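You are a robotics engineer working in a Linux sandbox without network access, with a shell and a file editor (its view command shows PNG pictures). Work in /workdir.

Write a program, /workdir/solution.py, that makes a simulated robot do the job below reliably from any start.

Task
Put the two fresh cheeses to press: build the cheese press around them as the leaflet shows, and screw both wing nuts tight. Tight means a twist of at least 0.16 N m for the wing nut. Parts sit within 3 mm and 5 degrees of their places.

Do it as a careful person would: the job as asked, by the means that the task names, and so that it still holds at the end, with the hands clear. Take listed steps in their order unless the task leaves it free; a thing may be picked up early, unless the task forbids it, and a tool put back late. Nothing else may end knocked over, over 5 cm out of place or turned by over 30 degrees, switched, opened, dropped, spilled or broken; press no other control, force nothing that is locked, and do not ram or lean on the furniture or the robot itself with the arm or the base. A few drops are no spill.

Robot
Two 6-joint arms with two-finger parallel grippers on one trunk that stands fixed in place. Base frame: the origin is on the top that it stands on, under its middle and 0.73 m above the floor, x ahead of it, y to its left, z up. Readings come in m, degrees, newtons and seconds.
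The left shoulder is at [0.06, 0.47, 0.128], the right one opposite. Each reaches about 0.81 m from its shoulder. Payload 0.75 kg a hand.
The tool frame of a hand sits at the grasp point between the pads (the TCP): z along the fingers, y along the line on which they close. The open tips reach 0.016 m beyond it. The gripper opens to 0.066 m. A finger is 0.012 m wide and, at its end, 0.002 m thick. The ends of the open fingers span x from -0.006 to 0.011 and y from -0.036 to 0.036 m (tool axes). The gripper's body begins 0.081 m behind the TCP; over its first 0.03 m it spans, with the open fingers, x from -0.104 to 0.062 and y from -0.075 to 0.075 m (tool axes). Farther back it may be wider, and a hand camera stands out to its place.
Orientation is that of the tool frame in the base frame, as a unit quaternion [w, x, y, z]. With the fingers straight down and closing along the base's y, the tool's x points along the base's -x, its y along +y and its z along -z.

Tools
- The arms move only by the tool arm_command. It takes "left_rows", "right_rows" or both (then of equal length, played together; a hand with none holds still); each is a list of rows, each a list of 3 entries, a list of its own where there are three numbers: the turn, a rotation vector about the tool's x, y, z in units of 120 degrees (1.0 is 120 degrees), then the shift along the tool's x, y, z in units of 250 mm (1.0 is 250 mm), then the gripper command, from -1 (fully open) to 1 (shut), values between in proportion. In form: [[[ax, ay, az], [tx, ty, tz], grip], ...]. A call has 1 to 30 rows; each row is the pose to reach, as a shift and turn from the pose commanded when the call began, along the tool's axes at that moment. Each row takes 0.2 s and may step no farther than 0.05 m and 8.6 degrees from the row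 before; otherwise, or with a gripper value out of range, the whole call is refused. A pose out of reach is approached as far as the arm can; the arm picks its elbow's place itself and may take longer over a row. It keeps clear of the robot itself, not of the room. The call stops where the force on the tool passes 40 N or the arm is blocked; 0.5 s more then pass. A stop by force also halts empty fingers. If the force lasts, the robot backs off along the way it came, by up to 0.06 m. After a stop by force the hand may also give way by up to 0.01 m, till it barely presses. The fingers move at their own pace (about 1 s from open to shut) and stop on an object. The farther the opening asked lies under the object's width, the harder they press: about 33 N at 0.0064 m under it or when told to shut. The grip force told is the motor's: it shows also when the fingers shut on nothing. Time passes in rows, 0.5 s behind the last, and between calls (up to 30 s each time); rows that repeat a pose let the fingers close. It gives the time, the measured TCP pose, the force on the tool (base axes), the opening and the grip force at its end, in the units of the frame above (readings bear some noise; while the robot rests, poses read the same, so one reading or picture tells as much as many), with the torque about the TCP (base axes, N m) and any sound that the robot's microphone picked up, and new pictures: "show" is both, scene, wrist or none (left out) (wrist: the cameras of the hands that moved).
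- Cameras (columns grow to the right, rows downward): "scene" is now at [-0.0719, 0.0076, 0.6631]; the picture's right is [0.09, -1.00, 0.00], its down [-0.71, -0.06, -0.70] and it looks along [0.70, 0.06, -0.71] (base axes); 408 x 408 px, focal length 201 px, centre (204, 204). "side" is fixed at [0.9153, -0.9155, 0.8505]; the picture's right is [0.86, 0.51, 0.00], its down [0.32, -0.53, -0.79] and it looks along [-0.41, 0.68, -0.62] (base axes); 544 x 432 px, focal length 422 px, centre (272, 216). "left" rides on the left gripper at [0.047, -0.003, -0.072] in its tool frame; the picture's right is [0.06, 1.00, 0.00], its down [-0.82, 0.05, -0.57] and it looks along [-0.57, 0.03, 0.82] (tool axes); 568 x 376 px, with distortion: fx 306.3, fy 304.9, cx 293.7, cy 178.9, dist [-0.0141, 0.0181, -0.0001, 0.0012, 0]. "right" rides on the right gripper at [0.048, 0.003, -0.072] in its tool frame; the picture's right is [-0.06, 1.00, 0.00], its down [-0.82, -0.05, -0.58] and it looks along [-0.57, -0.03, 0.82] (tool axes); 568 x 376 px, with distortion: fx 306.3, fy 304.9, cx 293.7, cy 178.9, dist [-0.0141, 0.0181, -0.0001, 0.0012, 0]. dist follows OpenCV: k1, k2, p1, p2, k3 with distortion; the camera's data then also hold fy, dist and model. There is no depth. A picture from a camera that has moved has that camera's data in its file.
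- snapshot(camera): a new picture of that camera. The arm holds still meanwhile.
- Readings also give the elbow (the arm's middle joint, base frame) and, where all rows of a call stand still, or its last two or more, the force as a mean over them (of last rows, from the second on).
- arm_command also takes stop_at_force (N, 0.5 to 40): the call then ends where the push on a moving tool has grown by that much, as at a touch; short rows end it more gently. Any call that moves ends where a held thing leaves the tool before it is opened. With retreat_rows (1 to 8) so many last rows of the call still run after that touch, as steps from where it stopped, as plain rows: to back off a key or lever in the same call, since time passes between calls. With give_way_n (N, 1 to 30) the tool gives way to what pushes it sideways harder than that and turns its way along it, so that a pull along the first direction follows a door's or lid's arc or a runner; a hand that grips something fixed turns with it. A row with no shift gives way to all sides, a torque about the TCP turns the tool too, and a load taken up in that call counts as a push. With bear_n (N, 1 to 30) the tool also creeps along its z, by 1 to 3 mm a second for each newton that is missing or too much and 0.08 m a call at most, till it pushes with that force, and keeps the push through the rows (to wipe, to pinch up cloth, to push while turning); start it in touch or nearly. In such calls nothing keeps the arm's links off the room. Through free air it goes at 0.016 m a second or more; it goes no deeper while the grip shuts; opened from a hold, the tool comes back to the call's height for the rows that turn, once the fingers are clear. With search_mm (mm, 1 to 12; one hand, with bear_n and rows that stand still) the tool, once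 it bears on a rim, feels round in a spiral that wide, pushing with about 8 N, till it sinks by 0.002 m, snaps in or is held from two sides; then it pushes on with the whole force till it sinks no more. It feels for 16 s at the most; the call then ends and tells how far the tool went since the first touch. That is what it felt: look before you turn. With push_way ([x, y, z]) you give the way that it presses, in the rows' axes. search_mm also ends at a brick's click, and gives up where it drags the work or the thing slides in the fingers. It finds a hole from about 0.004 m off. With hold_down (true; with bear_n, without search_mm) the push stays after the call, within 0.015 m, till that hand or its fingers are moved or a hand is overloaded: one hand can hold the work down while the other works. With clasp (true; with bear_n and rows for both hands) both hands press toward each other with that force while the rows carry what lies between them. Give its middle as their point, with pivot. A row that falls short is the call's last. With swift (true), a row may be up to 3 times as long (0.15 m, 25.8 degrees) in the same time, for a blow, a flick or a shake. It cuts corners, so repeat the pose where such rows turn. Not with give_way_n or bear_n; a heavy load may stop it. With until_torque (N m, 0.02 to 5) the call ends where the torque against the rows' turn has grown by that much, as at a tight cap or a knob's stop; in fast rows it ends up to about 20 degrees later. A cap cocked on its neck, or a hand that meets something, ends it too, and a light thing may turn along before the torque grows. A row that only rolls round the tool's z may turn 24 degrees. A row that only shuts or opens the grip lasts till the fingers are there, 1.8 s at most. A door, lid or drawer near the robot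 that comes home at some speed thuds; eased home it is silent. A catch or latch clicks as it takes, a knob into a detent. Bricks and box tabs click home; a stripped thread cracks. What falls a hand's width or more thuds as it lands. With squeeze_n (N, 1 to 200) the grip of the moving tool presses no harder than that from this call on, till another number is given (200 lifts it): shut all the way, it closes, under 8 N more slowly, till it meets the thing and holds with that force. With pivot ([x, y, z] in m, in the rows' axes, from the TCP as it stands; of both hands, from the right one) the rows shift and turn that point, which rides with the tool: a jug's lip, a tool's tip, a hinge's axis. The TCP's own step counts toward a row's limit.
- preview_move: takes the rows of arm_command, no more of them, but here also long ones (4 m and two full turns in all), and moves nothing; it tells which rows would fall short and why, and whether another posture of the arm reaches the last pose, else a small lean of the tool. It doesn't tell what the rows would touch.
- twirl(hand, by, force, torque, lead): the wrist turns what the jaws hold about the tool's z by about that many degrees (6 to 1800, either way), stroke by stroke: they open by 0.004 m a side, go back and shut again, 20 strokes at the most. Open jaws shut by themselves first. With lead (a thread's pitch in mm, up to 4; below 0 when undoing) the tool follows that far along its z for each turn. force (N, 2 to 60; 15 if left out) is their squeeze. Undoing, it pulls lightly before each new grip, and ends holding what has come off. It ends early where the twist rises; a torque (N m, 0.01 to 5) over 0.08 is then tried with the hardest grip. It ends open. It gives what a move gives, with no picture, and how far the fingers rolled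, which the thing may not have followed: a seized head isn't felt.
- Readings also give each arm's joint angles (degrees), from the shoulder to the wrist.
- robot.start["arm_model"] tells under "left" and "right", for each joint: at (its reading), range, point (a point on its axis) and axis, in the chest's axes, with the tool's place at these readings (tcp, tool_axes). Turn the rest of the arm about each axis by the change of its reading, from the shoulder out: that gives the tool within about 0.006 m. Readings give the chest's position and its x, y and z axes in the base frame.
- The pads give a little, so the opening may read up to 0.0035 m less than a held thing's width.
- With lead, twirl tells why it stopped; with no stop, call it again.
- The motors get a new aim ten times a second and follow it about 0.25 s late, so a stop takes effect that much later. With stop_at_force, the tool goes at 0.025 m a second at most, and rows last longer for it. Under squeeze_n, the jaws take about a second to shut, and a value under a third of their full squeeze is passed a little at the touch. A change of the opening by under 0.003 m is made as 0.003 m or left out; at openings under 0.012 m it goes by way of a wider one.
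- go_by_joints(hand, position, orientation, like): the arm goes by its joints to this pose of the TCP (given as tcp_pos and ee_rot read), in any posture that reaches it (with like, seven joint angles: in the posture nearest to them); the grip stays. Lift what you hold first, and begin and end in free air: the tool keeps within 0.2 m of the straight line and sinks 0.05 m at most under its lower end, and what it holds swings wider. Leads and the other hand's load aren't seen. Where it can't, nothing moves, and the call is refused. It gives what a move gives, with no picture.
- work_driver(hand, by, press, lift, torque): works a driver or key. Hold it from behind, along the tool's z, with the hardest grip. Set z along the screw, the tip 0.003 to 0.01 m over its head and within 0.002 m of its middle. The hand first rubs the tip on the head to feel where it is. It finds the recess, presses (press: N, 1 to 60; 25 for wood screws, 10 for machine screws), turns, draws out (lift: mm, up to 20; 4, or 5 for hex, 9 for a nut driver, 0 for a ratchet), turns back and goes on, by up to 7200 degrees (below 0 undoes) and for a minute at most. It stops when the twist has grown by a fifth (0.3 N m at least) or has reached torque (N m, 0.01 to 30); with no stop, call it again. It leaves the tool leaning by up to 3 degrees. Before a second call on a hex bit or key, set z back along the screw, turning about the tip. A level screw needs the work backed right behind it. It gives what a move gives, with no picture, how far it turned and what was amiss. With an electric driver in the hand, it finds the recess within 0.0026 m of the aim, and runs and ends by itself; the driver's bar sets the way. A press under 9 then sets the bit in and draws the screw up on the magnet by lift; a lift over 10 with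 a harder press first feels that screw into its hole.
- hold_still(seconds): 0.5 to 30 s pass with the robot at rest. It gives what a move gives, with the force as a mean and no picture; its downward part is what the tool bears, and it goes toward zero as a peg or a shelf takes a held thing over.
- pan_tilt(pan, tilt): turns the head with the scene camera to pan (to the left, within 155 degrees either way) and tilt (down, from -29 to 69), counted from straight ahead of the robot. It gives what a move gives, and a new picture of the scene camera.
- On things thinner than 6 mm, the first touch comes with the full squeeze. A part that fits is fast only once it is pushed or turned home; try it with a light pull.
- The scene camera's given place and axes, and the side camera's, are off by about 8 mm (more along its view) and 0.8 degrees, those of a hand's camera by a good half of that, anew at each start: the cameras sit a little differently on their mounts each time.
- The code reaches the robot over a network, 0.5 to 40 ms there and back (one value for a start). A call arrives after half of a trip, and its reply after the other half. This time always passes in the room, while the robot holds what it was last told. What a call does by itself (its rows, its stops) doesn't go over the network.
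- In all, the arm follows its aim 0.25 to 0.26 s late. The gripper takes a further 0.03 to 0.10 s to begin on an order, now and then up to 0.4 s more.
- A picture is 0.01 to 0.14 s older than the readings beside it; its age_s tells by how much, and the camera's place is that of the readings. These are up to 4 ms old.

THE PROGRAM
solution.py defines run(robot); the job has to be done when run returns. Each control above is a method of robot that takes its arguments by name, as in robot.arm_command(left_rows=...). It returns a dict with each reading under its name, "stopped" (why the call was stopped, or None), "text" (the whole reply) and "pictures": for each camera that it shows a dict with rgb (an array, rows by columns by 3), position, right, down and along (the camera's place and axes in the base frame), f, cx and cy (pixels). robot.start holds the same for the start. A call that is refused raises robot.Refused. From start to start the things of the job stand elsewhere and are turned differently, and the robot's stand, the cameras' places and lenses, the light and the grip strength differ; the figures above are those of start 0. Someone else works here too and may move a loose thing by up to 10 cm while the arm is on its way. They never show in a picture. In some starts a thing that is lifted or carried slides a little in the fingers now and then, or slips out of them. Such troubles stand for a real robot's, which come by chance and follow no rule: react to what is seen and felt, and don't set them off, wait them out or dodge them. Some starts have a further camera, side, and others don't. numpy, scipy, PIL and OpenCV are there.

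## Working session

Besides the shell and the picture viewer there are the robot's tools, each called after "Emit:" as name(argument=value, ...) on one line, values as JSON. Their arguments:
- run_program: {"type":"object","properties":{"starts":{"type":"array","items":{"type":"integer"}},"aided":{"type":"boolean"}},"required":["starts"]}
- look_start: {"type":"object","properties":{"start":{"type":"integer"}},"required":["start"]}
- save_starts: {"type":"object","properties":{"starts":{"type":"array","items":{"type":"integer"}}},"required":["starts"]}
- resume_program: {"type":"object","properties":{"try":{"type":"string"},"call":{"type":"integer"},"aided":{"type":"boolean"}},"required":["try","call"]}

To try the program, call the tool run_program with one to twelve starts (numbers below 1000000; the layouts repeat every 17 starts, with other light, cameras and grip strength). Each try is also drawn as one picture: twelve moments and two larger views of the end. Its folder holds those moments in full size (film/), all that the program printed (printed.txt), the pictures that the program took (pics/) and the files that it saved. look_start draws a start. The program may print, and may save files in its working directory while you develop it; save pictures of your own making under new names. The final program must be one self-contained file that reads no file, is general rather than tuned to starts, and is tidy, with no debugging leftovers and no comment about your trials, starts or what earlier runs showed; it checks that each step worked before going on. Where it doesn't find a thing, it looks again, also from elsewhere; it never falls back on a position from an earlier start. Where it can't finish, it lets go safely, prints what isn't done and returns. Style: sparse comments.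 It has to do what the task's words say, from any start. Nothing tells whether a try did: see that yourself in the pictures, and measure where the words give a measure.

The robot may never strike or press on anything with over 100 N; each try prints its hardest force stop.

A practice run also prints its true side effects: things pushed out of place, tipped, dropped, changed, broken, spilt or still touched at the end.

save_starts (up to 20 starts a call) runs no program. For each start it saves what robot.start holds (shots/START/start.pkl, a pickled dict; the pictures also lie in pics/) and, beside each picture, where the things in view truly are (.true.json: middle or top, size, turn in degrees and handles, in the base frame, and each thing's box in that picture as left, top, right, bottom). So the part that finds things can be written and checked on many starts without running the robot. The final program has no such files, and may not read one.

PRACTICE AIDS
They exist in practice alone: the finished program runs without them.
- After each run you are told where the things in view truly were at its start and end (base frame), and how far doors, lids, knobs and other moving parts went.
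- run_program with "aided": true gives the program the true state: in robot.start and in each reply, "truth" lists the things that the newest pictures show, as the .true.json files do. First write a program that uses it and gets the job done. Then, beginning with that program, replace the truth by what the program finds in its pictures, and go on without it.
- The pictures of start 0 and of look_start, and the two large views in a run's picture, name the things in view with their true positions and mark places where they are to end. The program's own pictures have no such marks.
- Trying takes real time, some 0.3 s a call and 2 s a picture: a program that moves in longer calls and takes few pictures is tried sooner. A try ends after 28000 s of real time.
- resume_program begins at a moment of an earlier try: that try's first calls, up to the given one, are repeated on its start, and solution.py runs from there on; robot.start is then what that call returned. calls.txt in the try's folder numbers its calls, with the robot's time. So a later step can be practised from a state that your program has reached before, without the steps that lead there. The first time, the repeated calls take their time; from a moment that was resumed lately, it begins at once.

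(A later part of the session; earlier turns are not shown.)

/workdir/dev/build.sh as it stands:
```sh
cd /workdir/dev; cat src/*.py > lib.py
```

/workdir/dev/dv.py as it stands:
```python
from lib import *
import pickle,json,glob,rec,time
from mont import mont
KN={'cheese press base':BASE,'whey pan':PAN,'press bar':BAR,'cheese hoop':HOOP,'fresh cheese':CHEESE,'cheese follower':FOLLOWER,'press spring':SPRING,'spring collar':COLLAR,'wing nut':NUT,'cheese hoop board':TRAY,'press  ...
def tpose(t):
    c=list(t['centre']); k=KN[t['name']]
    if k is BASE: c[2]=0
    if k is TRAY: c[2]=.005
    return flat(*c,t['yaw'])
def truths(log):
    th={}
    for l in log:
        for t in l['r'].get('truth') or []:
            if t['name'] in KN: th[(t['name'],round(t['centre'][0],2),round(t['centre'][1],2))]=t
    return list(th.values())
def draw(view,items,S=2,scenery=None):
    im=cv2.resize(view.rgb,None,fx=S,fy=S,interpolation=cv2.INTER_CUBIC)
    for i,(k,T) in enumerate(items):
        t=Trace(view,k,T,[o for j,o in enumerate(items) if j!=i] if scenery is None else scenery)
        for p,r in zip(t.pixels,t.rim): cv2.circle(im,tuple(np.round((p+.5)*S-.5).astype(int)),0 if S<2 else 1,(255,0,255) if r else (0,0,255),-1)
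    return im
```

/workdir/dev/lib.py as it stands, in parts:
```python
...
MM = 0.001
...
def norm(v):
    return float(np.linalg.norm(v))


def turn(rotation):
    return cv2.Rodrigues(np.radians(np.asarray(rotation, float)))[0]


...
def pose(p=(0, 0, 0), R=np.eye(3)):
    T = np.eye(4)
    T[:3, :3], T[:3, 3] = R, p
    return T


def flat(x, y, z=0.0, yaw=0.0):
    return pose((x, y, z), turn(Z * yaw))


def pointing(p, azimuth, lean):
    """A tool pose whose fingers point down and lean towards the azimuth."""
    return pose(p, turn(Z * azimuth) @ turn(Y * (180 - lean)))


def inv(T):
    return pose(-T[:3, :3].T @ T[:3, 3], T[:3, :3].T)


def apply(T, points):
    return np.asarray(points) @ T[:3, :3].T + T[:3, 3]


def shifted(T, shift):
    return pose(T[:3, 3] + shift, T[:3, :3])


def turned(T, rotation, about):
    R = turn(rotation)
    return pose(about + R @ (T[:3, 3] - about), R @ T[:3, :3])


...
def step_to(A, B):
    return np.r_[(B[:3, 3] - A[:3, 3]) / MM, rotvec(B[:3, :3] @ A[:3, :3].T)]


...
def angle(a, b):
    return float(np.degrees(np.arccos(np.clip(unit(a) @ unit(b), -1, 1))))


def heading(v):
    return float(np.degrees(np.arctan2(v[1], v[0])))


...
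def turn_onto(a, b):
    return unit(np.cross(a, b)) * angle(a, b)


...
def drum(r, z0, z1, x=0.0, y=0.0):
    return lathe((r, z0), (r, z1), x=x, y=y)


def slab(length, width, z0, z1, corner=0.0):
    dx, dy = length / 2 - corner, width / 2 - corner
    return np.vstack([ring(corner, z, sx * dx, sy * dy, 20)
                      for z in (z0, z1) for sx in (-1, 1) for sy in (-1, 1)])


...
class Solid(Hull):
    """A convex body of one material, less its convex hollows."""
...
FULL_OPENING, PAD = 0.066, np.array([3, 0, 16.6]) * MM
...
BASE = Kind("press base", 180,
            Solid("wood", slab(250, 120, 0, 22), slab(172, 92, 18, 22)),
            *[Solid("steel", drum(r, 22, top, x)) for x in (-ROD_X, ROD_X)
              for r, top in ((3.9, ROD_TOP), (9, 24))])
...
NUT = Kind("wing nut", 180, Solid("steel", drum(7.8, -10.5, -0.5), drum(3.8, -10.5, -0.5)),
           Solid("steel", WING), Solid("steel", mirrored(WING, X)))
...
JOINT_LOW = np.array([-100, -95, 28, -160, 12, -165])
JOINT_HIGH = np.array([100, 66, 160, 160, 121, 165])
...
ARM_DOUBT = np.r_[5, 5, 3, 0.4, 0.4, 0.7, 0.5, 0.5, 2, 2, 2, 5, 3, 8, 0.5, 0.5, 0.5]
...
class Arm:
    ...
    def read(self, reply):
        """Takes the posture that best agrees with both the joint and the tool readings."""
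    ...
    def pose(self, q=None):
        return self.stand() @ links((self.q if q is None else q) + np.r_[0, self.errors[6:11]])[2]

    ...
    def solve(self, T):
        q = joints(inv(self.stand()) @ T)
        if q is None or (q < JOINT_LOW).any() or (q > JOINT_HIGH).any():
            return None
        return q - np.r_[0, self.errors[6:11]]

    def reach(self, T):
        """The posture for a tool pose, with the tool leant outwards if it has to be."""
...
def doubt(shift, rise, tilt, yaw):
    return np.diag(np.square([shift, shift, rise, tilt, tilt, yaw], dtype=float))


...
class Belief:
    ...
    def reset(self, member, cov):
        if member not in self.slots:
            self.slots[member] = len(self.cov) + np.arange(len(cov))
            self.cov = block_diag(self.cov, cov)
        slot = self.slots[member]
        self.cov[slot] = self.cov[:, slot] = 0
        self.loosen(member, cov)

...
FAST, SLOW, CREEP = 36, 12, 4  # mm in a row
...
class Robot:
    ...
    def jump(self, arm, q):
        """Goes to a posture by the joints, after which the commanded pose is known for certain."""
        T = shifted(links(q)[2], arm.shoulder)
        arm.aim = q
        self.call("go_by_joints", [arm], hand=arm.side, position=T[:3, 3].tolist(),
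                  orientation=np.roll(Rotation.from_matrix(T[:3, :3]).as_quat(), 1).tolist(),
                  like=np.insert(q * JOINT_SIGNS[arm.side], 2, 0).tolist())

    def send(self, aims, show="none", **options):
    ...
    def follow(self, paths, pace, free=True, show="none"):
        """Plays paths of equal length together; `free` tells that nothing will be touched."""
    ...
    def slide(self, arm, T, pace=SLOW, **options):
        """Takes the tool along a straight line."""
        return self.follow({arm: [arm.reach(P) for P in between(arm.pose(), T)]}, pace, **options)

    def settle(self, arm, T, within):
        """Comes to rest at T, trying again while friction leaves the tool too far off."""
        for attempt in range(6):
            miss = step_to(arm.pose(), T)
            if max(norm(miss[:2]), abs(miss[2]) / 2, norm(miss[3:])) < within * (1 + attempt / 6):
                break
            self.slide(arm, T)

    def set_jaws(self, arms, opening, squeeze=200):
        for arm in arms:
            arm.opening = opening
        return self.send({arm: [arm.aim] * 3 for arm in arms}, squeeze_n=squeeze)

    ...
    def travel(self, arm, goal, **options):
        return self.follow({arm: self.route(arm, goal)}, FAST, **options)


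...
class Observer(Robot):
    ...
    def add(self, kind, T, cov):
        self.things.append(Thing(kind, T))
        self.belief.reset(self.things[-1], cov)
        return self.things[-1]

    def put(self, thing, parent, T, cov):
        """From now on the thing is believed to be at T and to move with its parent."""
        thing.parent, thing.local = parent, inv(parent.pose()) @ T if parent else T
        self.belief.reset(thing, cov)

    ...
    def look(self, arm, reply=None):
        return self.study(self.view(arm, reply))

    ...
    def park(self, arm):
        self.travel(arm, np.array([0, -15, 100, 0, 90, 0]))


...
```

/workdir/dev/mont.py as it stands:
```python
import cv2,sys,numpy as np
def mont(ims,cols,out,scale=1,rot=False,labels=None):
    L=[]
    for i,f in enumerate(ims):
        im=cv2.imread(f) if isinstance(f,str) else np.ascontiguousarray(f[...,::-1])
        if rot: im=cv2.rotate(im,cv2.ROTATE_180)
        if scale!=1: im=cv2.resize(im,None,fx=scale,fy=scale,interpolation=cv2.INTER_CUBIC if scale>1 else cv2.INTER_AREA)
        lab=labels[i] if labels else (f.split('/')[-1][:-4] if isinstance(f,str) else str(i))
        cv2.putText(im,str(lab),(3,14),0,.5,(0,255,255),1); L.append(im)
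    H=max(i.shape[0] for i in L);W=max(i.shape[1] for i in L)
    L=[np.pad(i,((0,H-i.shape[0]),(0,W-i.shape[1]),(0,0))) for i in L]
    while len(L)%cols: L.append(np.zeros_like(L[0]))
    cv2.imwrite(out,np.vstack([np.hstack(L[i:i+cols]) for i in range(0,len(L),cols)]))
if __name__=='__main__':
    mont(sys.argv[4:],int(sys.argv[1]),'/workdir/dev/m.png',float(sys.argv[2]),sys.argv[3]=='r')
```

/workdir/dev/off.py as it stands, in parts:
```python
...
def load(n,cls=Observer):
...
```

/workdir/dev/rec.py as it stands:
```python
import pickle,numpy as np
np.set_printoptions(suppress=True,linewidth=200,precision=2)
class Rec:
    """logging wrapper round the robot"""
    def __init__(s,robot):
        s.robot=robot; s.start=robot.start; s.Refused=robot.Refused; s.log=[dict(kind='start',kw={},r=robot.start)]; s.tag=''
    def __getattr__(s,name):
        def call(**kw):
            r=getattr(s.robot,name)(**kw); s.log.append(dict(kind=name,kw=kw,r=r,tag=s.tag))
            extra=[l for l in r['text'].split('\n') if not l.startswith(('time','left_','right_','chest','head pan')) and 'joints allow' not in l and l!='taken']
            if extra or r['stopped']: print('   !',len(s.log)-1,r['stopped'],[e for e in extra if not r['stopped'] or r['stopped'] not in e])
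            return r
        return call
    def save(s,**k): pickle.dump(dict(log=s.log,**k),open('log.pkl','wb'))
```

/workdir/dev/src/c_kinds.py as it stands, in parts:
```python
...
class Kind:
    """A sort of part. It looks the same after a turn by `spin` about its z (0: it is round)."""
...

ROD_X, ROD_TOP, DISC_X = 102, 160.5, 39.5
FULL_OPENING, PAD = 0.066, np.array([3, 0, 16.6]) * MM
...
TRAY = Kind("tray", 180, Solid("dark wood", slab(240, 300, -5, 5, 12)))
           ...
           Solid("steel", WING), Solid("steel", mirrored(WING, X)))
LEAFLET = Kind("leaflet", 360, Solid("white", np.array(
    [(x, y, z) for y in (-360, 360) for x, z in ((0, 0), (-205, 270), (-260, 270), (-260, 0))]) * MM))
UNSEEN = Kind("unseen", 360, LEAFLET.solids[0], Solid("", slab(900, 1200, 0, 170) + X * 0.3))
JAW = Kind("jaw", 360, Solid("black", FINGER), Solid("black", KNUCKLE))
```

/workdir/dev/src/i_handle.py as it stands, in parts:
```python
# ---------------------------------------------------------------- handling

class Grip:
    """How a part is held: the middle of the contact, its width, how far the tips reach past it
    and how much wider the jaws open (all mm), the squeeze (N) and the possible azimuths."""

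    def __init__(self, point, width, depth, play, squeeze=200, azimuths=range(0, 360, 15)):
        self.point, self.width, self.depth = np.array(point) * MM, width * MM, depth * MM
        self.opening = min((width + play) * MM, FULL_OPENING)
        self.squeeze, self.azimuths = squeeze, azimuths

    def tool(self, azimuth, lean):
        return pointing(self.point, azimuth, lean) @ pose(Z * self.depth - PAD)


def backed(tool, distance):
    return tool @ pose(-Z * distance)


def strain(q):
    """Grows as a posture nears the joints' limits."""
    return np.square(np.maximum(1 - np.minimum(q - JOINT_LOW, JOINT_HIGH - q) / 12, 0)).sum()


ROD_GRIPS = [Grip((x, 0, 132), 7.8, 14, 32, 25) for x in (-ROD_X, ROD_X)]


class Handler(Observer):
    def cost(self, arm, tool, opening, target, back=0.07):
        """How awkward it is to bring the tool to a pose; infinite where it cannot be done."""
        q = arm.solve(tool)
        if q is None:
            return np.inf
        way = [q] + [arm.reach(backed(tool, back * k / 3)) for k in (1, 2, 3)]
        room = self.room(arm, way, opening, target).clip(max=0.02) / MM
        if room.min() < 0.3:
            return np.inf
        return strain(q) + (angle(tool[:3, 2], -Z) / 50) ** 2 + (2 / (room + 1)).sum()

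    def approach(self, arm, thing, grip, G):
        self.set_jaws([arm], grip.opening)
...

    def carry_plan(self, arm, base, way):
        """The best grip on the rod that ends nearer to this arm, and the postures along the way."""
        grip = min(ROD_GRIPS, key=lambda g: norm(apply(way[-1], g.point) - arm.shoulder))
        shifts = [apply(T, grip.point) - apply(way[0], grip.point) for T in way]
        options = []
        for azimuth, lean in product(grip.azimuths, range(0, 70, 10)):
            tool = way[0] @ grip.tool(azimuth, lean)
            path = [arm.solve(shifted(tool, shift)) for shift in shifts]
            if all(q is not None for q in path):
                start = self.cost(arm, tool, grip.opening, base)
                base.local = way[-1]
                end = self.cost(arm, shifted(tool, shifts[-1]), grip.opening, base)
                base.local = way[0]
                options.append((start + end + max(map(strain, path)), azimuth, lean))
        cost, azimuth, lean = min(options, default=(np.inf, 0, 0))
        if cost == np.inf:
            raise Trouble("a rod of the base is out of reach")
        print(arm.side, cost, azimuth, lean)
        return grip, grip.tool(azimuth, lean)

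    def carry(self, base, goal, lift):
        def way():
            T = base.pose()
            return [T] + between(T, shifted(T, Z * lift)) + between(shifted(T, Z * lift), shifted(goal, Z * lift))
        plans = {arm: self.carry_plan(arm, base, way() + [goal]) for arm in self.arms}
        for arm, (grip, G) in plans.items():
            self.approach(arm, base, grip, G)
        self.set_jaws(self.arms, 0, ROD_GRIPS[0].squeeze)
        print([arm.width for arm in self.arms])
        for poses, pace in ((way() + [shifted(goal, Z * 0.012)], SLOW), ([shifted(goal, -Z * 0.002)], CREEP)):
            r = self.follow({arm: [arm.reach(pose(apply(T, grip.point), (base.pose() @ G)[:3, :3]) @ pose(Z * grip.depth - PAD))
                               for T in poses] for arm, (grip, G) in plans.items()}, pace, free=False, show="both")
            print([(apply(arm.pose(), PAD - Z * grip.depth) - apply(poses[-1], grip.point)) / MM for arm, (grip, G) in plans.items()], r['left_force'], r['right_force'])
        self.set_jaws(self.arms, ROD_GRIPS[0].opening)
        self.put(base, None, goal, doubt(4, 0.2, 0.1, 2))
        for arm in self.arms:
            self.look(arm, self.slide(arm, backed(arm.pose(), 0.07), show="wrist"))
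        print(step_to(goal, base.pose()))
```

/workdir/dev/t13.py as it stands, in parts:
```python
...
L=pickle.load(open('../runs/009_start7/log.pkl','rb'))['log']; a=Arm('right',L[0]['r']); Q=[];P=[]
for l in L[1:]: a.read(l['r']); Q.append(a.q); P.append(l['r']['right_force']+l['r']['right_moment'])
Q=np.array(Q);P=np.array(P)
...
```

View /workdir/start0/pics/000_side.png

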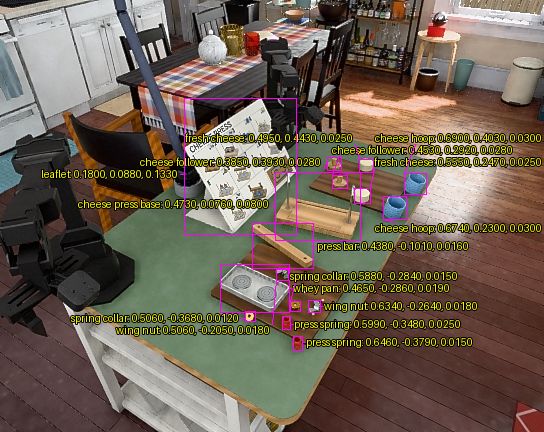

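```bash
cd /workdir/dev; cat > t28.py <<'E'
from off import *
for n in range(102,119):
    D=pickle.load(open(f'cal/{n}.pkl','rb'))
    s=''
    for k,T in sorted(D['things'],key=lambda t:t[0]):
        if k in('press base',): 
            s+=f' base({T[0,3]:.2f},{T[1,3]:.2f},{heading(T[:3,0]):.0f}) R{sorted(round(norm(apply(T,[x*MM,0,0])[:2]-SHOULDERS["right"][:2]),2) for x in (-102,102))}'
        if k in('wing nut','collar','spring'): s+=f' {k[:3]}({T[0,3]:.2f},{T[1,3]:.2f},{T[2,3]*1000:.0f},t{angle(T[:3,2],Z):.0f}'+(f',r{90-angle(T[:3,0],Z):.0f})' if k=='wing nut' else ')')
    print(n,s)
E
python3 t28.py
```

```text
102  col(0.59,-0.28,15,t0) col(0.51,-0.37,12,t43) base(0.47,0.08,9) R[0.62, 0.76] spr(0.60,-0.35,25,t0) spr(0.65,-0.38,15,t0) win(0.64,-0.26,19,t85,r0) win(0.51,-0.20,19,t89,r-1)
103  col(0.63,-0.18,15,t0) col(0.54,-0.38,11,t33) base(0.46,0.06,-169) R[0.59, 0.75] spr(0.49,-0.27,25,t0) spr(0.61,-0.33,24,t0) win(0.54,-0.28,19,t91,r1) win(0.53,-0.21,19,t86,r1)
104  col(0.57,-0.38,15,t0) col(0.52,-0.38,15,t0) base(0.44,-0.07,152) R[0.53, 0.58] spr(0.52,-0.43,25,t0) spr(0.59,-0.48,10,t93) win(0.57,-0.32,21,t0,r-0) win(0.38,-0.33,19,t91,r-0)
105  col(0.59,-0.36,15,t0) col(0.63,-0.35,15,t0) base(0.47,0.00,172) R[0.58, 0.69] spr(0.52,-0.38,15,t0) spr(0.57,-0.32,25,t0) win(0.65,-0.24,21,t0,r0) win(0.52,-0.22,19,t91,r-1)
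106  col(0.62,-0.38,15,t0) col(0.57,-0.39,15,t0) base(0.43,-0.06,114) R[0.52, 0.6] spr(0.63,-0.43,25,t0) spr(0.53,-0.50,9,t87) win(0.57,-0.34,21,t0,r-0) win(0.59,-0.48,10,t87,r18)
107  col(0.55,-0.38,15,t0) col(0.51,-0.39,15,t0) base(0.48,-0.06,-26) R[0.56, 0.63] spr(0.53,-0.46,25,t0) spr(0.67,-0.44,25,t0) win(0.64,-0.37,20,t94,r1) win(0.50,-0.21,9,t91,r0)
108  col(0.67,-0.31,15,t0) col(0.57,-0.28,15,t0) base(0.45,0.06,99) R[0.59, 0.73] spr(0.58,-0.38,15,t0) spr(0.66,-0.35,25,t0) win(0.65,-0.24,21,t0,r0) win(0.47,-0.11,9,t92,r2)
109  col(0.65,-0.29,15,t0) col(0.59,-0.29,15,t0) base(0.43,0.05,91) R[0.56, 0.72] spr(0.67,-0.37,25,t0) spr(0.54,-0.40,9,t88) win(0.59,-0.24,21,t0,r0) win(0.47,-0.38,10,t82,r-22)
110  col(0.47,-0.37,15,t0) col(0.62,-0.29,15,t0) base(0.45,0.06,118) R[0.62, 0.71] spr(0.63,-0.39,15,t0) spr(0.64,-0.21,25,t0) win(0.54,-0.39,10,t95,r-16) win(0.49,-0.22,19,t93,r-1)
111  col(0.66,-0.29,15,t0) col(0.52,-0.37,15,t0) base(0.47,0.08,79) R[0.59, 0.77] spr(0.64,-0.38,15,t0) spr(0.60,-0.31,25,t0) win(0.61,-0.22,19,t85,r-2) win(0.46,-0.12,9,t87,r17)
112  col(0.58,-0.42,15,t0) col(0.61,-0.48,11,t35) base(0.49,-0.05,-24) R[0.57, 0.65] spr(0.66,-0.46,25,t0) spr(0.55,-0.47,25,t0) win(0.63,-0.34,21,t0,r-0) win(0.58,-0.34,21,t0,r-0)
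113  col(0.62,-0.48,5,t0) col(0.39,-0.32,15,t0) base(0.50,-0.03,174) R[0.56, 0.69] spr(0.64,-0.31,25,t0) spr(0.47,-0.50,10,t90) win(0.60,-0.34,21,t0,r0) win(0.63,-0.40,20,t94,r2)
114  col(0.60,-0.34,15,t0) col(0.59,-0.40,15,t0) base(0.44,0.03,-149) R[0.53, 0.72] spr(0.54,-0.41,25,t0) spr(0.47,-0.43,25,t0) win(0.61,-0.24,19,t89,r-1) win(0.43,-0.13,9,t91,r1)
115  col(0.61,-0.39,15,t0) col(0.60,-0.48,12,t41) base(0.46,-0.05,92) R[0.51, 0.65] spr(0.62,-0.33,25,t0) spr(0.42,-0.47,25,t0) win(0.66,-0.40,20,t88,r-0) win(0.42,-0.23,9,t97,r-17)
116  col(0.53,-0.38,11,t32) col(0.42,-0.38,12,t38) base(0.49,0.06,27) R[0.59, 0.78] spr(0.65,-0.34,25,t0) spr(0.60,-0.32,25,t0) win(0.59,-0.38,10,t87,r-23) win(0.60,-0.22,19,t94,r14)
117  col(0.64,-0.39,15,t0) col(0.56,-0.42,15,t0) base(0.46,-0.06,111) R[0.54, 0.62] spr(0.65,-0.44,25,t0) spr(0.52,-0.48,25,t0) win(0.58,-0.35,21,t0,r-0) win(0.56,-0.48,19,t90,r-1)
118  col(0.65,-0.29,15,t0) col(0.66,-0.36,15,t0) base(0.49,0.08,5) R[0.63, 0.77] spr(0.58,-0.30,25,t0) spr(0.60,-0.40,10,t90) win(0.67,-0.25,19,t94,r21) win(0.53,-0.22,19,t92,r17)
```

```bash
cd /workdir/dev; python3 - <<'E'
import re
p='src/c_kinds.py'; s=open(p).read()
old=s[s.index('LEAFLET = Kind'):s.index('JAW = Kind')]
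new='''PEGS = Kind("pegs", 360, *[Solid("wood", drum(3.5, 5, 13, x, y))
                           for x in (-92, -40, 12) for y in (-120, -68)])
LEAFLET = Kind("leaflet", 360, Solid("white", wedge(420, (96.5, 0), (96.5, 2), (-72, 265), (-96.5, 0))))
UNSEEN = Kind("unseen", 360, Solid("", wedge(720, (350, 0), (130, 270), (75, 270), (75, 0))),
              Solid("", slab(900, 1200, 0, 170) + X * 0.635))
'''
s=s.replace(old,new)
s=s.replace('''ROD_X, ROD_TOP''','''def wedge(width, *profile):
    return np.array([(x, y, z) for y in (-width / 2, width / 2) for x, z in profile]) * MM


ROD_X, ROD_TOP''',1)
open(p,'w').write(s)
E
cat > aid.py <<'E'
from dv import *
from rec import Rec
import os
KK={k.name:k for k in KN.values()}
def begin(robot,cls):
    """start from the cached calibration of this start (102..118)"""
    n=int(os.getcwd().split('start')[-1]); R=Rec(robot); o=cls(R)
    D=pickle.load(open(f'/workdir/dev/cal/{n}.pkl','rb'))
    for a,e in zip(o.arms,D['errors']): a.errors=e; o.belief.reset(a,np.diag((ARM_DOUBT/8)**2))
    for k,T in D['things']: o.add(KK[k],T,doubt(.7,.4,.1 if angle(T[:3,2],Z)<1 else 3,.5 if KK[k].radius>.05 else 3))
    tr=min(of(o,TRAY),key=lambda t:t.pose()[1,3]); o.add(PEGS,tr.pose(),doubt(1,.1,.1,.5))
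    o.add(LEAFLET,pose(*D['leaflet']),doubt(2,.1,.1,1))
    for a in o.arms: o.jump(a,a.q-[0,8,0,0,0,0])
    for a in o.arms: o.park(a)
    return R,o
def of(o,k): return [t for t in o.things if t.kind is k]
E
bash build.sh; python3 - <<'E'
import sys; sys.path.insert(0,'/workdir/dev')
from off import *
for n in range(102,119):
    o,views,TT=load(n); t=[t for t in TT if t['name']=='leaflet'][0]
    D=pickle.load(open(f'/workdir/dev/cal/{n}.pkl','rb')); D['leaflet']=([*t['centre'][:2],0],turn(Z*(t['yaw']-90)))
    pickle.dump(D,open(f'/workdir/dev/cal/{n}.pkl','wb'))
    print(n,t['centre'],t['yaw'],[round(heading(T[:3,0])) for k,T in D['things'] if k=='tray'])
E
```

```text
102 [0.18, 0.088, 0.133] 91.0 [88, 89]
103 [0.189, 0.146, 0.133] 85.0 [82, 90]
104 [0.169, -0.1, 0.133] 92.0 [95, 93]
105 [0.201, 0.048, 0.133] 93.0 [90, 91]
106 [0.183, 0.002, 0.133] 97.0 [97, 90]
107 [0.188, 0.027, 0.133] 82.0 [90, 87]
108 [0.203, -0.022, 0.133] 91.0 [90, 90]
109 [0.208, 0.105, 0.133] 81.0 [94, 90]
110 [0.207, -0.081, 0.133] 87.0 [88, 90]
111 [0.243, -0.079, 0.133] 93.0 [90, 93]
112 [0.193, -0.141, 0.133] 94.0 [93, 89]
113 [0.179, -0.071, 0.133] 90.0 [90, 97]
114 [0.16, -0.051, 0.133] 89.0 [90, 96]
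115 [0.212, 0.044, 0.133] 93.0 [90, 89]
116 [0.192, 0.106, 0.133] 87.0 [86, 90]
117 [0.199, -0.052, 0.133] 89.0 [95, 92]
118 [0.198, -0.06, 0.133] 79.0 [86, 90]
```

```bash
cd /workdir/dev; python3 - <<'E'
p='src/i_handle.py'; s=open(p).read()
carry=s[s.index('    def carry_plan'):]
open('carry_old.txt','w').write(carry)
open(p,'w').write('''

# ---------------------------------------------------------------- handling

class Grip:
    """How a part is held: the middle of the contact, its width, how far the tips reach past it and
    how much wider the jaws open (all mm), the squeeze (N) and how the tool may point at it."""

    def __init__(self, point, width, depth, play, squeeze, azimuth=0, leans=range(-120, 121, 10)):
        self.point, self.width, self.depth = np.array(point) * MM, width * MM, depth * MM
        self.opening = min((width + play) * MM, FULL_OPENING)
        self.squeeze, self.azimuth, self.leans = squeeze, azimuth, leans

    def tool(self, lean):
        return pointing(self.point, self.azimuth, lean) @ pose(Z * self.depth - PAD)


def likenesses(kind, T):
    """The poses in which a part looks just as it does at T."""
    if not kind.spin:
        T = T @ flat(0, 0, yaw=heading(T[2, :2]))
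    return [T @ pose(R=turn(Z * spin) @ turn(X * flip))
            for spin in range(0, 360, kind.spin or 15) for flip in (0, 180)[:1 + kind.flips]]


def backed(tool, distance):
    return tool @ pose(-Z * distance)


def strain(q):
    """Grows as a posture nears the joints' limits."""
    return np.square(np.maximum(1 - np.minimum(q - JOINT_LOW, JOINT_HIGH - q) / 12, 0)).sum()


class Handler(Observer):
    def cost(self, arm, tool, opening, target, back=0.07):
        """How awkward it is to bring the tool to a pose; infinite where it cannot be done."""
        q = arm.solve(tool)
        if q is None:
            return np.inf
        way = [q] + [arm.reach(backed(tool, back * k / 3)) for k in (1, 2, 3)]
        room = self.room(arm, way, opening, target).clip(max=0.02) / MM
        if room.min() < 0.3:
            return np.inf
        return strain(q) + (angle(tool[:3, 2], -Z) / 50) ** 2 + (2 / (room + 1)).sum()

    def approach(self, arm, thing, grip, G):
        self.set_jaws([arm], grip.opening)
        self.look(arm, self.travel(arm, arm.reach(backed(thing.pose() @ G, 0.07)), show="wrist"))
        self.look(arm, self.slide(arm, backed(thing.pose() @ G, 0.03), show="wrist"))
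        self.slide(arm, thing.pose() @ G)
        self.settle(arm, thing.pose() @ G, 1.2)

    def pick(self, arm, thing, grip, G):
        self.approach(arm, thing, grip, G)
        self.set_jaws([arm], 0, grip.squeeze)
        local = inv(arm.pose()) @ thing.pose()
        contact = apply(local @ G, PAD - Z * grip.depth)
        local = shifted(turned(local, turn_onto((local @ G)[:3, 1], Y), contact), -Y * contact[1])
        self.put(thing, arm, arm.pose() @ local, np.diag(np.square([1.5, 0.5, 1.5, 2, 4, 2])))
        self.slide(arm, shifted(arm.pose(), Z * 0.015), CREEP, free=False)
        return self.look(arm, self.slide(arm, shifted(arm.pose(), Z * 0.03), show="wrist"))
''')
E
bash build.sh
cat > ../solution.py <<'E'
import sys; sys.path.insert(0,'/workdir/dev')
from aid import *
def run(robot):
    R,o=begin(robot,Handler)
    try:
        a=o.right; base=of(o,BASE)[0]
        nut=min(of(o,NUT),key=lambda t:angle(t.pose()[:3,2],Z))
        grip=Grip((0,0,5),41,5,16,20,90)
        G=min([inv(nut.pose())@L@grip.tool(l) for L in likenesses(NUT,nut.pose()) for l in (0,)],key=lambda G:o.cost(a,nut.pose()@G,grip.opening,nut))
        f=o.pick(a,nut,grip,G); print('width',a.width,f[nut].merit,step_to(inv(G),nut.local))
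        x=min((-ROD_X,ROD_X),key=lambda x:norm(apply(base.pose(),[x*MM,0,0])-a.shoulder))
        def goal(yaw,h): return base.pose()@flat(x*MM,0,(ROD_TOP+10.5+h)*MM,yaw)@inv(nut.local)
        yaw=min(range(0,360,10),key=lambda y:abs(a.reach(goal(y,0))[5]+120))
        f=o.look(a,o.travel(a,a.reach(goal(yaw,30)),show='wrist')); print(f[nut].merit,f[base].merit,step_to(inv(G),nut.local))
        f=o.look(a,o.slide(a,goal(yaw,4),show='wrist')); print(f[nut].merit,f[base].merit,step_to(inv(G),nut.local))
        o.settle(a,goal(yaw,3),.4); print('miss',step_to(a.pose(),goal(yaw,3)),a.q)
        def st(tag,r):
            T=inv(base.pose())@nut.pose(); print(tag,len(R.log)-1,(T[:3,3]/MM-[x,0,ROD_TOP+10.5]),'q6 %.1f aim %.1f'%(a.q[5],a.aim[5]),'w %.1f'%(a.width/MM),np.array(r['right_force']),r['right_moment'])
        st('down',o.slide(a,goal(yaw,-4),2,free=False,show='wrist'))
        for k in range(1,10):
            st('roll',o.follow({a:[a.reach(goal(yaw-30*(k-1)-d,-4)) for d in (10,20,30)]},FAST,free=False,show='wrist' if k%3==0 else 'none'))
        st('open',o.set_jaws([a],grip.opening))
        o.put(nut,None,nut.pose(),doubt(1,2,3,5))
        f=o.look(a,o.slide(a,backed(a.pose(),.03),show='wrist')); T=inv(base.pose())@nut.pose(); print(f[nut].merit,T[:3,3]/MM-[x,0,ROD_TOP+10.5],angle(T[:3,2],Z))
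        o.send({a:[a.aim]},show='both')
    finally:
        R.save()
E
```

```text
(no output)
```

Emit:
run_program(starts=[106,104], aided=true)

```text
start 106: the program crashed; ended at 24 s after 12 calls; force stops 0; side effects: cp nut is still touched; picture: runs/017_start106/film.png
truly, at the start (base frame, m): cheese press base middle [0.431, -0.056, 0.08], turned 114.0 degrees; whey pan middle [0.451, -0.408, 0.019], turned -173.0 degrees; press bar middle [0.49, -0.277, 0.019], turned -173.0 degrees; cheese hoop middle [0.641, 0.12, 0.032], turned -159.0 degrees; fresh cheese middle [0.548, 0.187, 0.025], turned -144.0 degrees; cheese follower middle [0.427, 0.2, 0.028], turned 90.0 degrees; press spring middle [0.63, -0.431, 0.025], turned 97.0 degrees; spring collar middle [0.624, -0.381, 0.015], turned 97.0 degrees; cheese hoop middle [0.681, 0.357, 0.03], turned 114.0 degrees; fresh cheese middle [0.533, 0.365, 0.025], turned -134.0 degrees; cheese follower middle [0.474, 0.276, 0.028], turned 154.0 degrees; press spring middle [0.53, -0.496, 0.009], turned 10.0 degrees; spring collar middle [0.572, -0.388, 0.015], turned 97.0 degrees; wing nut middle [0.592, -0.482, 0.008], turned 58.0 degrees; wing nut middle [0.566, -0.336, 0.021], turned 97.0 degrees; leaflet middle [0.183, 0.002, 0.133], turned 97.0 degrees
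truly, at the end (base frame, m): cheese press base middle [0.431, -0.056, 0.08], turned 114.0 degrees; whey pan middle [0.451, -0.408, 0.019], turned -173.0 degrees; press bar middle [0.49, -0.277, 0.019], turned -173.0 degrees; cheese hoop middle [0.641, 0.12, 0.032], turned -159.0 degrees; fresh cheese middle [0.548, 0.187, 0.025], turned -144.0 degrees; cheese follower middle [0.427, 0.2, 0.028], turned 90.0 degrees; press spring middle [0.63, -0.431, 0.025], turned 97.0 degrees; spring collar middle [0.624, -0.381, 0.015], turned 97.0 degrees; cheese hoop middle [0.681, 0.357, 0.03], turned 114.0 degrees; fresh cheese middle [0.533, 0.365, 0.025], turned -134.0 degrees; cheese follower middle [0.474, 0.276, 0.028], turned 154.0 degrees; press spring middle [0.53, -0.496, 0.009], turned 10.0 degrees; spring collar middle [0.572, -0.388, 0.015], turned 97.0 degrees; wing nut middle [0.592, -0.482, 0.008], turned 58.0 degrees; wing nut middle [0.565, -0.336, 0.06], turned 97.0 degrees; press bar board middle [0.5, -0.356, 0.009], turned 97.0 degrees
width 0.0399 0.5644882279671891 [-0.06 -0.15 -1.62 -0.06 -1.22  0.09]
Traceback (most recent call last):
  File "solution.py", line 13, in run
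    yaw=min(range(0,360,10),key=lambda y:abs(a.reach(goal(y,0))[5]+120))
  File "solution.py", line 13, in <lambda>
    yaw=min(range(0,360,10),key=lambda y:abs(a.reach(goal(y,0))[5]+120))
                                             ~~~~~~~^^^^^^^^^^^
  File "/workdir/dev/lib.py", line 392, in reach
    raise Trouble("a place is out of reach")
lib.Trouble: a place is out of reach

start 104: the program crashed; ended at 24 s after 11 calls; force stops 0; side effects: cp nut is still touched; picture: runs/017_start104/film.png
truly, at the start (base frame, m): cheese press base middle [0.438, -0.075, 0.08], turned 152.0 degrees; whey pan middle [0.381, -0.461, 0.019], turned 37.0 degrees; press bar middle [0.468, -0.271, 0.019], turned -173.0 degrees; cheese hoop middle [0.636, 0.146, 0.03], turned -47.0 degrees; fresh cheese middle [0.458, 0.164, 0.025], turned -54.0 degrees; cheese follower middle [0.404, 0.264, 0.028], turned 169.0 degrees; press spring middle [0.591, -0.482, 0.01], turned -175.0 degrees; spring collar middle [0.569, -0.377, 0.015], turned 95.0 degrees; cheese hoop middle [0.602, 0.257, 0.034], turned -129.0 degrees; fresh cheese middle [0.483, 0.289, 0.025], turned 161.0 degrees; cheese follower middle [0.426, 0.368, 0.028], turned 107.0 degrees; press spring middle [0.522, -0.431, 0.025], turned 95.0 degrees; spring collar middle [0.517, -0.382, 0.015], turned 95.0 degrees; wing nut middle [0.565, -0.325, 0.021], turned 95.0 degrees; wing nut middle [0.377, -0.333, 0.018], turned -47.0 degrees; leaflet middle [0.169, -0.1, 0.133], turned 92.0 degrees
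truly, at the end (base frame, m): cheese press base middle [0.438, -0.075, 0.08], turned 152.0 degrees; whey pan middle [0.381, -0.461, 0.019], turned 37.0 degrees; press bar middle [0.468, -0.271, 0.019], turned -173.0 degrees; cheese hoop middle [0.636, 0.146, 0.03], turned -47.0 degrees; fresh cheese middle [0.458, 0.164, 0.025], turned -54.0 degrees; cheese follower middle [0.404, 0.264, 0.028], turned 169.0 degrees; press spring middle [0.591, -0.482, 0.01], turned -175.0 degrees; spring collar middle [0.569, -0.377, 0.015], turned 95.0 degrees; cheese hoop middle [0.602, 0.257, 0.034], turned -129.0 degrees; fresh cheese middle [0.483, 0.289, 0.025], turned 161.0 degrees; cheese follower middle [0.426, 0.368, 0.028], turned 107.0 degrees; press spring middle [0.522, -0.431, 0.025], turned 95.0 degrees; spring collar middle [0.517, -0.382, 0.015], turned 95.0 degrees; wing nut middle [0.565, -0.325, 0.061], turned 95.0 degrees; wing nut middle [0.379, -0.335, 0.018], turned -47.0 degrees; press bar board middle [0.446, -0.348, 0.009], turned 95.0 degrees
width 0.04 0.5022507098612311 [-0.35 -0.05 -0.92  0.34 -0.79 -0.19]
Traceback (most recent call last):
  File "solution.py", line 13, in run
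    yaw=min(range(0,360,10),key=lambda y:abs(a.reach(goal(y,0))[5]+120))
  File "solution.py", line 13, in <lambda>
    yaw=min(range(0,360,10),key=lambda y:abs(a.reach(goal(y,0))[5]+120))
                                             ~~~~~~~^^^^^^^^^^^
  File "/workdir/dev/lib.py", line 392, in reach
    raise Trouble("a place is out of reach")
lib.Trouble: a place is out of reach
```

```bash
cd /workdir; python3 - <<'E'
s=open('solution.py').read()
s=s.replace("key=lambda y:abs(a.reach(goal(y,0))[5]+120))","key=lambda y:999 if a.solve(goal(y,0)) is None else abs(a.solve(goal(y,0))[5]+135))")
open('solution.py','w').write(s)
E
```

```text
(no output)
```

Emit:
run_program(starts=[106,104], aided=true)

```text
start 106: the program ran to its end; ended at 69 s after 34 calls; force stops 0; side effects: none; picture: runs/018_start106/film.png
truly, at the start (base frame, m): cheese press base middle [0.431, -0.056, 0.08], turned 114.0 degrees; whey pan middle [0.451, -0.408, 0.019], turned -173.0 degrees; press bar middle [0.49, -0.277, 0.019], turned -173.0 degrees; cheese hoop middle [0.641, 0.12, 0.032], turned -159.0 degrees; fresh cheese middle [0.548, 0.187, 0.025], turned -144.0 degrees; cheese follower middle [0.427, 0.2, 0.028], turned 90.0 degrees; press spring middle [0.63, -0.431, 0.025], turned 97.0 degrees; spring collar middle [0.624, -0.381, 0.015], turned 97.0 degrees; cheese hoop middle [0.681, 0.357, 0.03], turned 114.0 degrees; fresh cheese middle [0.533, 0.365, 0.025], turned -134.0 degrees; cheese follower middle [0.474, 0.276, 0.028], turned 154.0 degrees; press spring middle [0.53, -0.496, 0.009], turned 10.0 degrees; spring collar middle [0.572, -0.388, 0.015], turned 97.0 degrees; wing nut middle [0.592, -0.482, 0.008], turned 58.0 degrees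; wing nut middle [0.566, -0.336, 0.021], turned 97.0 degrees; leaflet middle [0.183, 0.002, 0.133], turned 97.0 degrees
truly, at the end (base frame, m): cheese press base middle [0.432, -0.058, 0.08], turned 114.0 degrees; whey pan middle [0.451, -0.408, 0.019], turned -173.0 degrees; press bar middle [0.49, -0.277, 0.019], turned -173.0 degrees; cheese hoop middle [0.641, 0.12, 0.032], turned -159.0 degrees; fresh cheese middle [0.548, 0.187, 0.025], turned -144.0 degrees; cheese follower middle [0.427, 0.2, 0.028], turned 90.0 degrees; press spring middle [0.63, -0.431, 0.025], turned 97.0 degrees; spring collar middle [0.624, -0.381, 0.015], turned 97.0 degrees; cheese hoop middle [0.681, 0.357, 0.03], turned 114.0 degrees; fresh cheese middle [0.533, 0.365, 0.025], turned -134.0 degrees; cheese follower middle [0.474, 0.276, 0.028], turned 154.0 degrees; press spring middle [0.53, -0.496, 0.009], turned 10.0 degrees; spring collar middle [0.572, -0.388, 0.015], turned 97.0 degrees; wing nut middle [0.592, -0.482, 0.008], turned 58.0 degrees; wing nut middle [0.473, -0.151, 0.168], turned -6.0 degrees; press bar board middle [0.5, -0.356, 0.009], turned 97.0 degrees
width 0.0399 0.5893709877041492 [ 1.26 -0.15 -0.22 -0.16 -0.5   0.01]
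0.48160491163075214 0.814950005693349 [ 1.43 -0.26 -0.48 -0.43 -0.5  -0.04]
0.501593929607465 0.8527771976316334 [ 1.72 -0.35 -0.41 -0.49 -0.52 -0.01]
miss [-0.19  0.26 -0.3  -0.06  0.15 -0.06] [  38.62   33.96   47.13   -0.61   97.3  -134.76]
down 22 [-1.53 -1.18 -0.29] q6 -134.8 aim -134.6 w 39.9 [4.4 2.8 2.5] [-0.18, 0.03, -0.02]
roll 23 [-1.75 -1.18 -0.56] q6 -104.4 aim -104.1 w 39.9 [ 0.1 -0.4  8.1] [-0.16, 0.13, 0.05]
roll 24 [-2.   -0.71 -0.82] q6 -74.5 aim -74.0 w 39.9 [-0.8 -2.   5.8] [-0.11, 0.15, 0.05]
roll 25 [-2.1  -0.37 -0.81] q6 -44.7 aim -44.1 w 39.9 [-3.  -4.7 -0.8] [-0.05, -0.14, 0.01]
roll 26 [-2.11 -0.19 -0.92] q6 -14.9 aim -14.4 w 39.9 [-3.1 -3.7  0.5] [-0.03, -0.09, 0.04]
roll 27 [-1.78 -0.04 -1.21] q6 15.1 aim 15.3 w 39.9 [-2.9 -2.2  4.2] [-0.07, 0.1, 0.08]
roll 28 [-1.77  0.11 -1.25] q6 44.5 aim 44.9 w 39.9 [3.6 2.1 1.8] [-0.24, 0.08, 0.04]
roll 29 [-1.48  0.05 -1.45] q6 74.4 aim 74.7 w 39.9 [ 3.2  1.5 -0.7] [-0.06, 0.04, 0.06]
roll 30 [-1.51 -0.3  -1.53] q6 104.2 aim 104.6 w 39.9 [3.5 1.7 0.9] [-0.05, 0.02, 0.04]
roll 31 [-1.29 -0.61 -1.7 ] q6 134.7 aim 134.7 w 39.9 [ 3.7  1.7 -0.2] [-0.04, 0.05, 0.07]
open 32 [ 0.57 -0.11 -1.51] q6 134.7 aim 134.7 w 57.1 [3.4 3.1 0.4] [-0.04, -0.01, 0.01]
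0.588942003288616 [-1.28 -0.24 -4.03] 1.8104942682566687

start 104: the program ran to its end; ended at 69 s after 33 calls; force stops 0; side effects: none; picture: runs/018_start104/film.png
truly, at the start (base frame, m): cheese press base middle [0.438, -0.075, 0.08], turned 152.0 degrees; whey pan middle [0.381, -0.461, 0.019], turned 37.0 degrees; press bar middle [0.468, -0.271, 0.019], turned -173.0 degrees; cheese hoop middle [0.636, 0.146, 0.03], turned -47.0 degrees; fresh cheese middle [0.458, 0.164, 0.025], turned -54.0 degrees; cheese follower middle [0.404, 0.264, 0.028], turned 169.0 degrees; press spring middle [0.591, -0.482, 0.01], turned -175.0 degrees; spring collar middle [0.569, -0.377, 0.015], turned 95.0 degrees; cheese hoop middle [0.602, 0.257, 0.034], turned -129.0 degrees; fresh cheese middle [0.483, 0.289, 0.025], turned 161.0 degrees; cheese follower middle [0.426, 0.368, 0.028], turned 107.0 degrees; press spring middle [0.522, -0.431, 0.025], turned 95.0 degrees; spring collar middle [0.517, -0.382, 0.015], turned 95.0 degrees; wing nut middle [0.565, -0.325, 0.021], turned 95.0 degrees; wing nut middle [0.377, -0.333, 0.018], turned -47.0 degrees; leaflet middle [0.169, -0.1, 0.133], turned 92.0 degrees
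truly, at the end (base frame, m): cheese press base middle [0.436, -0.075, 0.08], turned 153.0 degrees; whey pan middle [0.381, -0.461, 0.019], turned 37.0 degrees; press bar middle [0.468, -0.271, 0.019], turned -173.0 degrees; cheese hoop middle [0.636, 0.146, 0.03], turned -47.0 degrees; fresh cheese middle [0.458, 0.164, 0.025], turned -54.0 degrees; cheese follower middle [0.404, 0.264, 0.028], turned 169.0 degrees; press spring middle [0.591, -0.482, 0.01], turned -175.0 degrees; spring collar middle [0.569, -0.377, 0.015], turned 95.0 degrees; cheese hoop middle [0.602, 0.257, 0.034], turned -129.0 degrees; fresh cheese middle [0.483, 0.289, 0.025], turned 161.0 degrees; cheese follower middle [0.426, 0.368, 0.028], turned 107.0 degrees; press spring middle [0.522, -0.431, 0.025], turned 95.0 degrees; spring collar middle [0.517, -0.382, 0.015], turned 95.0 degrees; wing nut middle [0.346, -0.028, 0.168], turned 14.0 degrees; wing nut middle [0.379, -0.335, 0.018], turned -47.0 degrees; leaflet middle [0.169, -0.1, 0.133], turned 92.0 degrees
width 0.04 0.5345778668839186 [ 2.   -0.11  0.17 -0.73 -0.36 -0.32]
0.4166339870298808 0.6984360434486314 [ 2.17 -0.07 -0.16 -0.98 -0.48 -0.54]
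0.4549178802238771 0.6979045213705389 [ 2.24 -0.04 -0.35 -0.98 -0.55 -0.63]
miss [-0.6  -0.31 -1.06 -0.13  0.18  0.15] [  58.01   36.8    42.11   -1.97  100.33 -131.79]
down 21 [-0.67 -0.61  0.1 ] q6 -131.8 aim -131.9 w 40.0 [ 1.4  3.1 -0.2] [0.1, -0.06, 0.01]
roll 22 [-0.52  0.08 -0.18] q6 -101.6 aim -101.4 w 40.0 [-2.  -4.4  1.5] [0.05, 0.0, 0.08]
roll 23 [-1.38  0.78 -0.08] q6 -71.5 aim -71.3 w 40.0 [-1.  -4.2  1.3] [0.02, 0.0, 0.06]
roll 24 [-0.95  1.45 -0.37] q6 -41.9 aim -41.4 w 40.0 [-0.5 -2.6  3.7] [-0.07, 0.08, 0.09]
roll 25 [-0.22  1.26 -0.23] q6 -12.2 aim -11.7 w 40.0 [-2.1 -3.6  2.4] [-0.1, 0.01, 0.03]
roll 26 [ 0.61  1.6  -0.74] q6 17.6 aim 18.0 w 40.0 [-2.6 -4.6  1. ] [-0.04, -0.06, 0.06]
roll 27 [ 1.43  1.38 -0.72] q6 47.3 aim 47.7 w 40.0 [ 0.8  0.6 -2.6] [0.02, 0.0, 0.03]
roll 28 [ 1.77  0.61 -0.97] q6 77.0 aim 77.4 w 40.0 [-0.8  0.2 -3.2] [0.05, -0.09, 0.09]
roll 29 [ 1.88  0.07 -1.26] q6 106.9 aim 107.3 w 40.0 [-0.2  2.5 -2.6] [0.04, -0.05, 0.05]
roll 30 [ 1.63  0.16 -1.3 ] q6 136.8 aim 137.4 w 40.0 [1.2 3.8 3.1] [-0.04, 0.04, 0.06]
open 31 [-0.61  1.21 -1.09] q6 137.0 aim 137.4 w 57.0 [0.4 0.5 0. ] [0.01, 0.02, 0.01]
0.5904308055792655 [ 0.39  0.91 -4.1 ] 1.2167125322287293
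```

```bash
cd /workdir/runs/018_start106; ls pics | tr '\n' ' '; cat printed.txt | head -5; cd pics; python3 /workdir/dev/mont.py 3 1 n $(ls *right.png | tail -9)
```

```text
000_left.json 000_left.png 000_right.json 000_right.png 000_scene.json 000_scene.png 000_side.json 000_side.png 007_right.json 007_right.png 009_right.json 009_right.png 017_right.json 017_right.png 020_right.json 020_right.png 021_right.json 021_right.png 029_right.json 029_right.png 033_right.json 033_right.png 037_right.json 037_right.png 041_right.json 041_right.png 044_right.json 044_right.png 045_right.json 045_right.png 045_scene.json 045_scene.png width 0.0399 0.5893709877041492 [ 1.26 -0.15 -0.22 -0.16 -0.5   0.01]
0.48160491163075214 0.814950005693349 [ 1.43 -0.26 -0.48 -0.43 -0.5  -0.04]
0.501593929607465 0.8527771976316334 [ 1.72 -0.35 -0.41 -0.49 -0.52 -0.01]
miss [-0.19  0.26 -0.3  -0.06  0.15 -0.06] [  38.62   33.96   47.13   -0.61   97.3  -134.76]
down 22 [-1.53 -1.18 -0.29] q6 -134.8 aim -134.6 w 39.9 [4.4 2.8 2.5] [-0.18, 0.03, -0.02]
```

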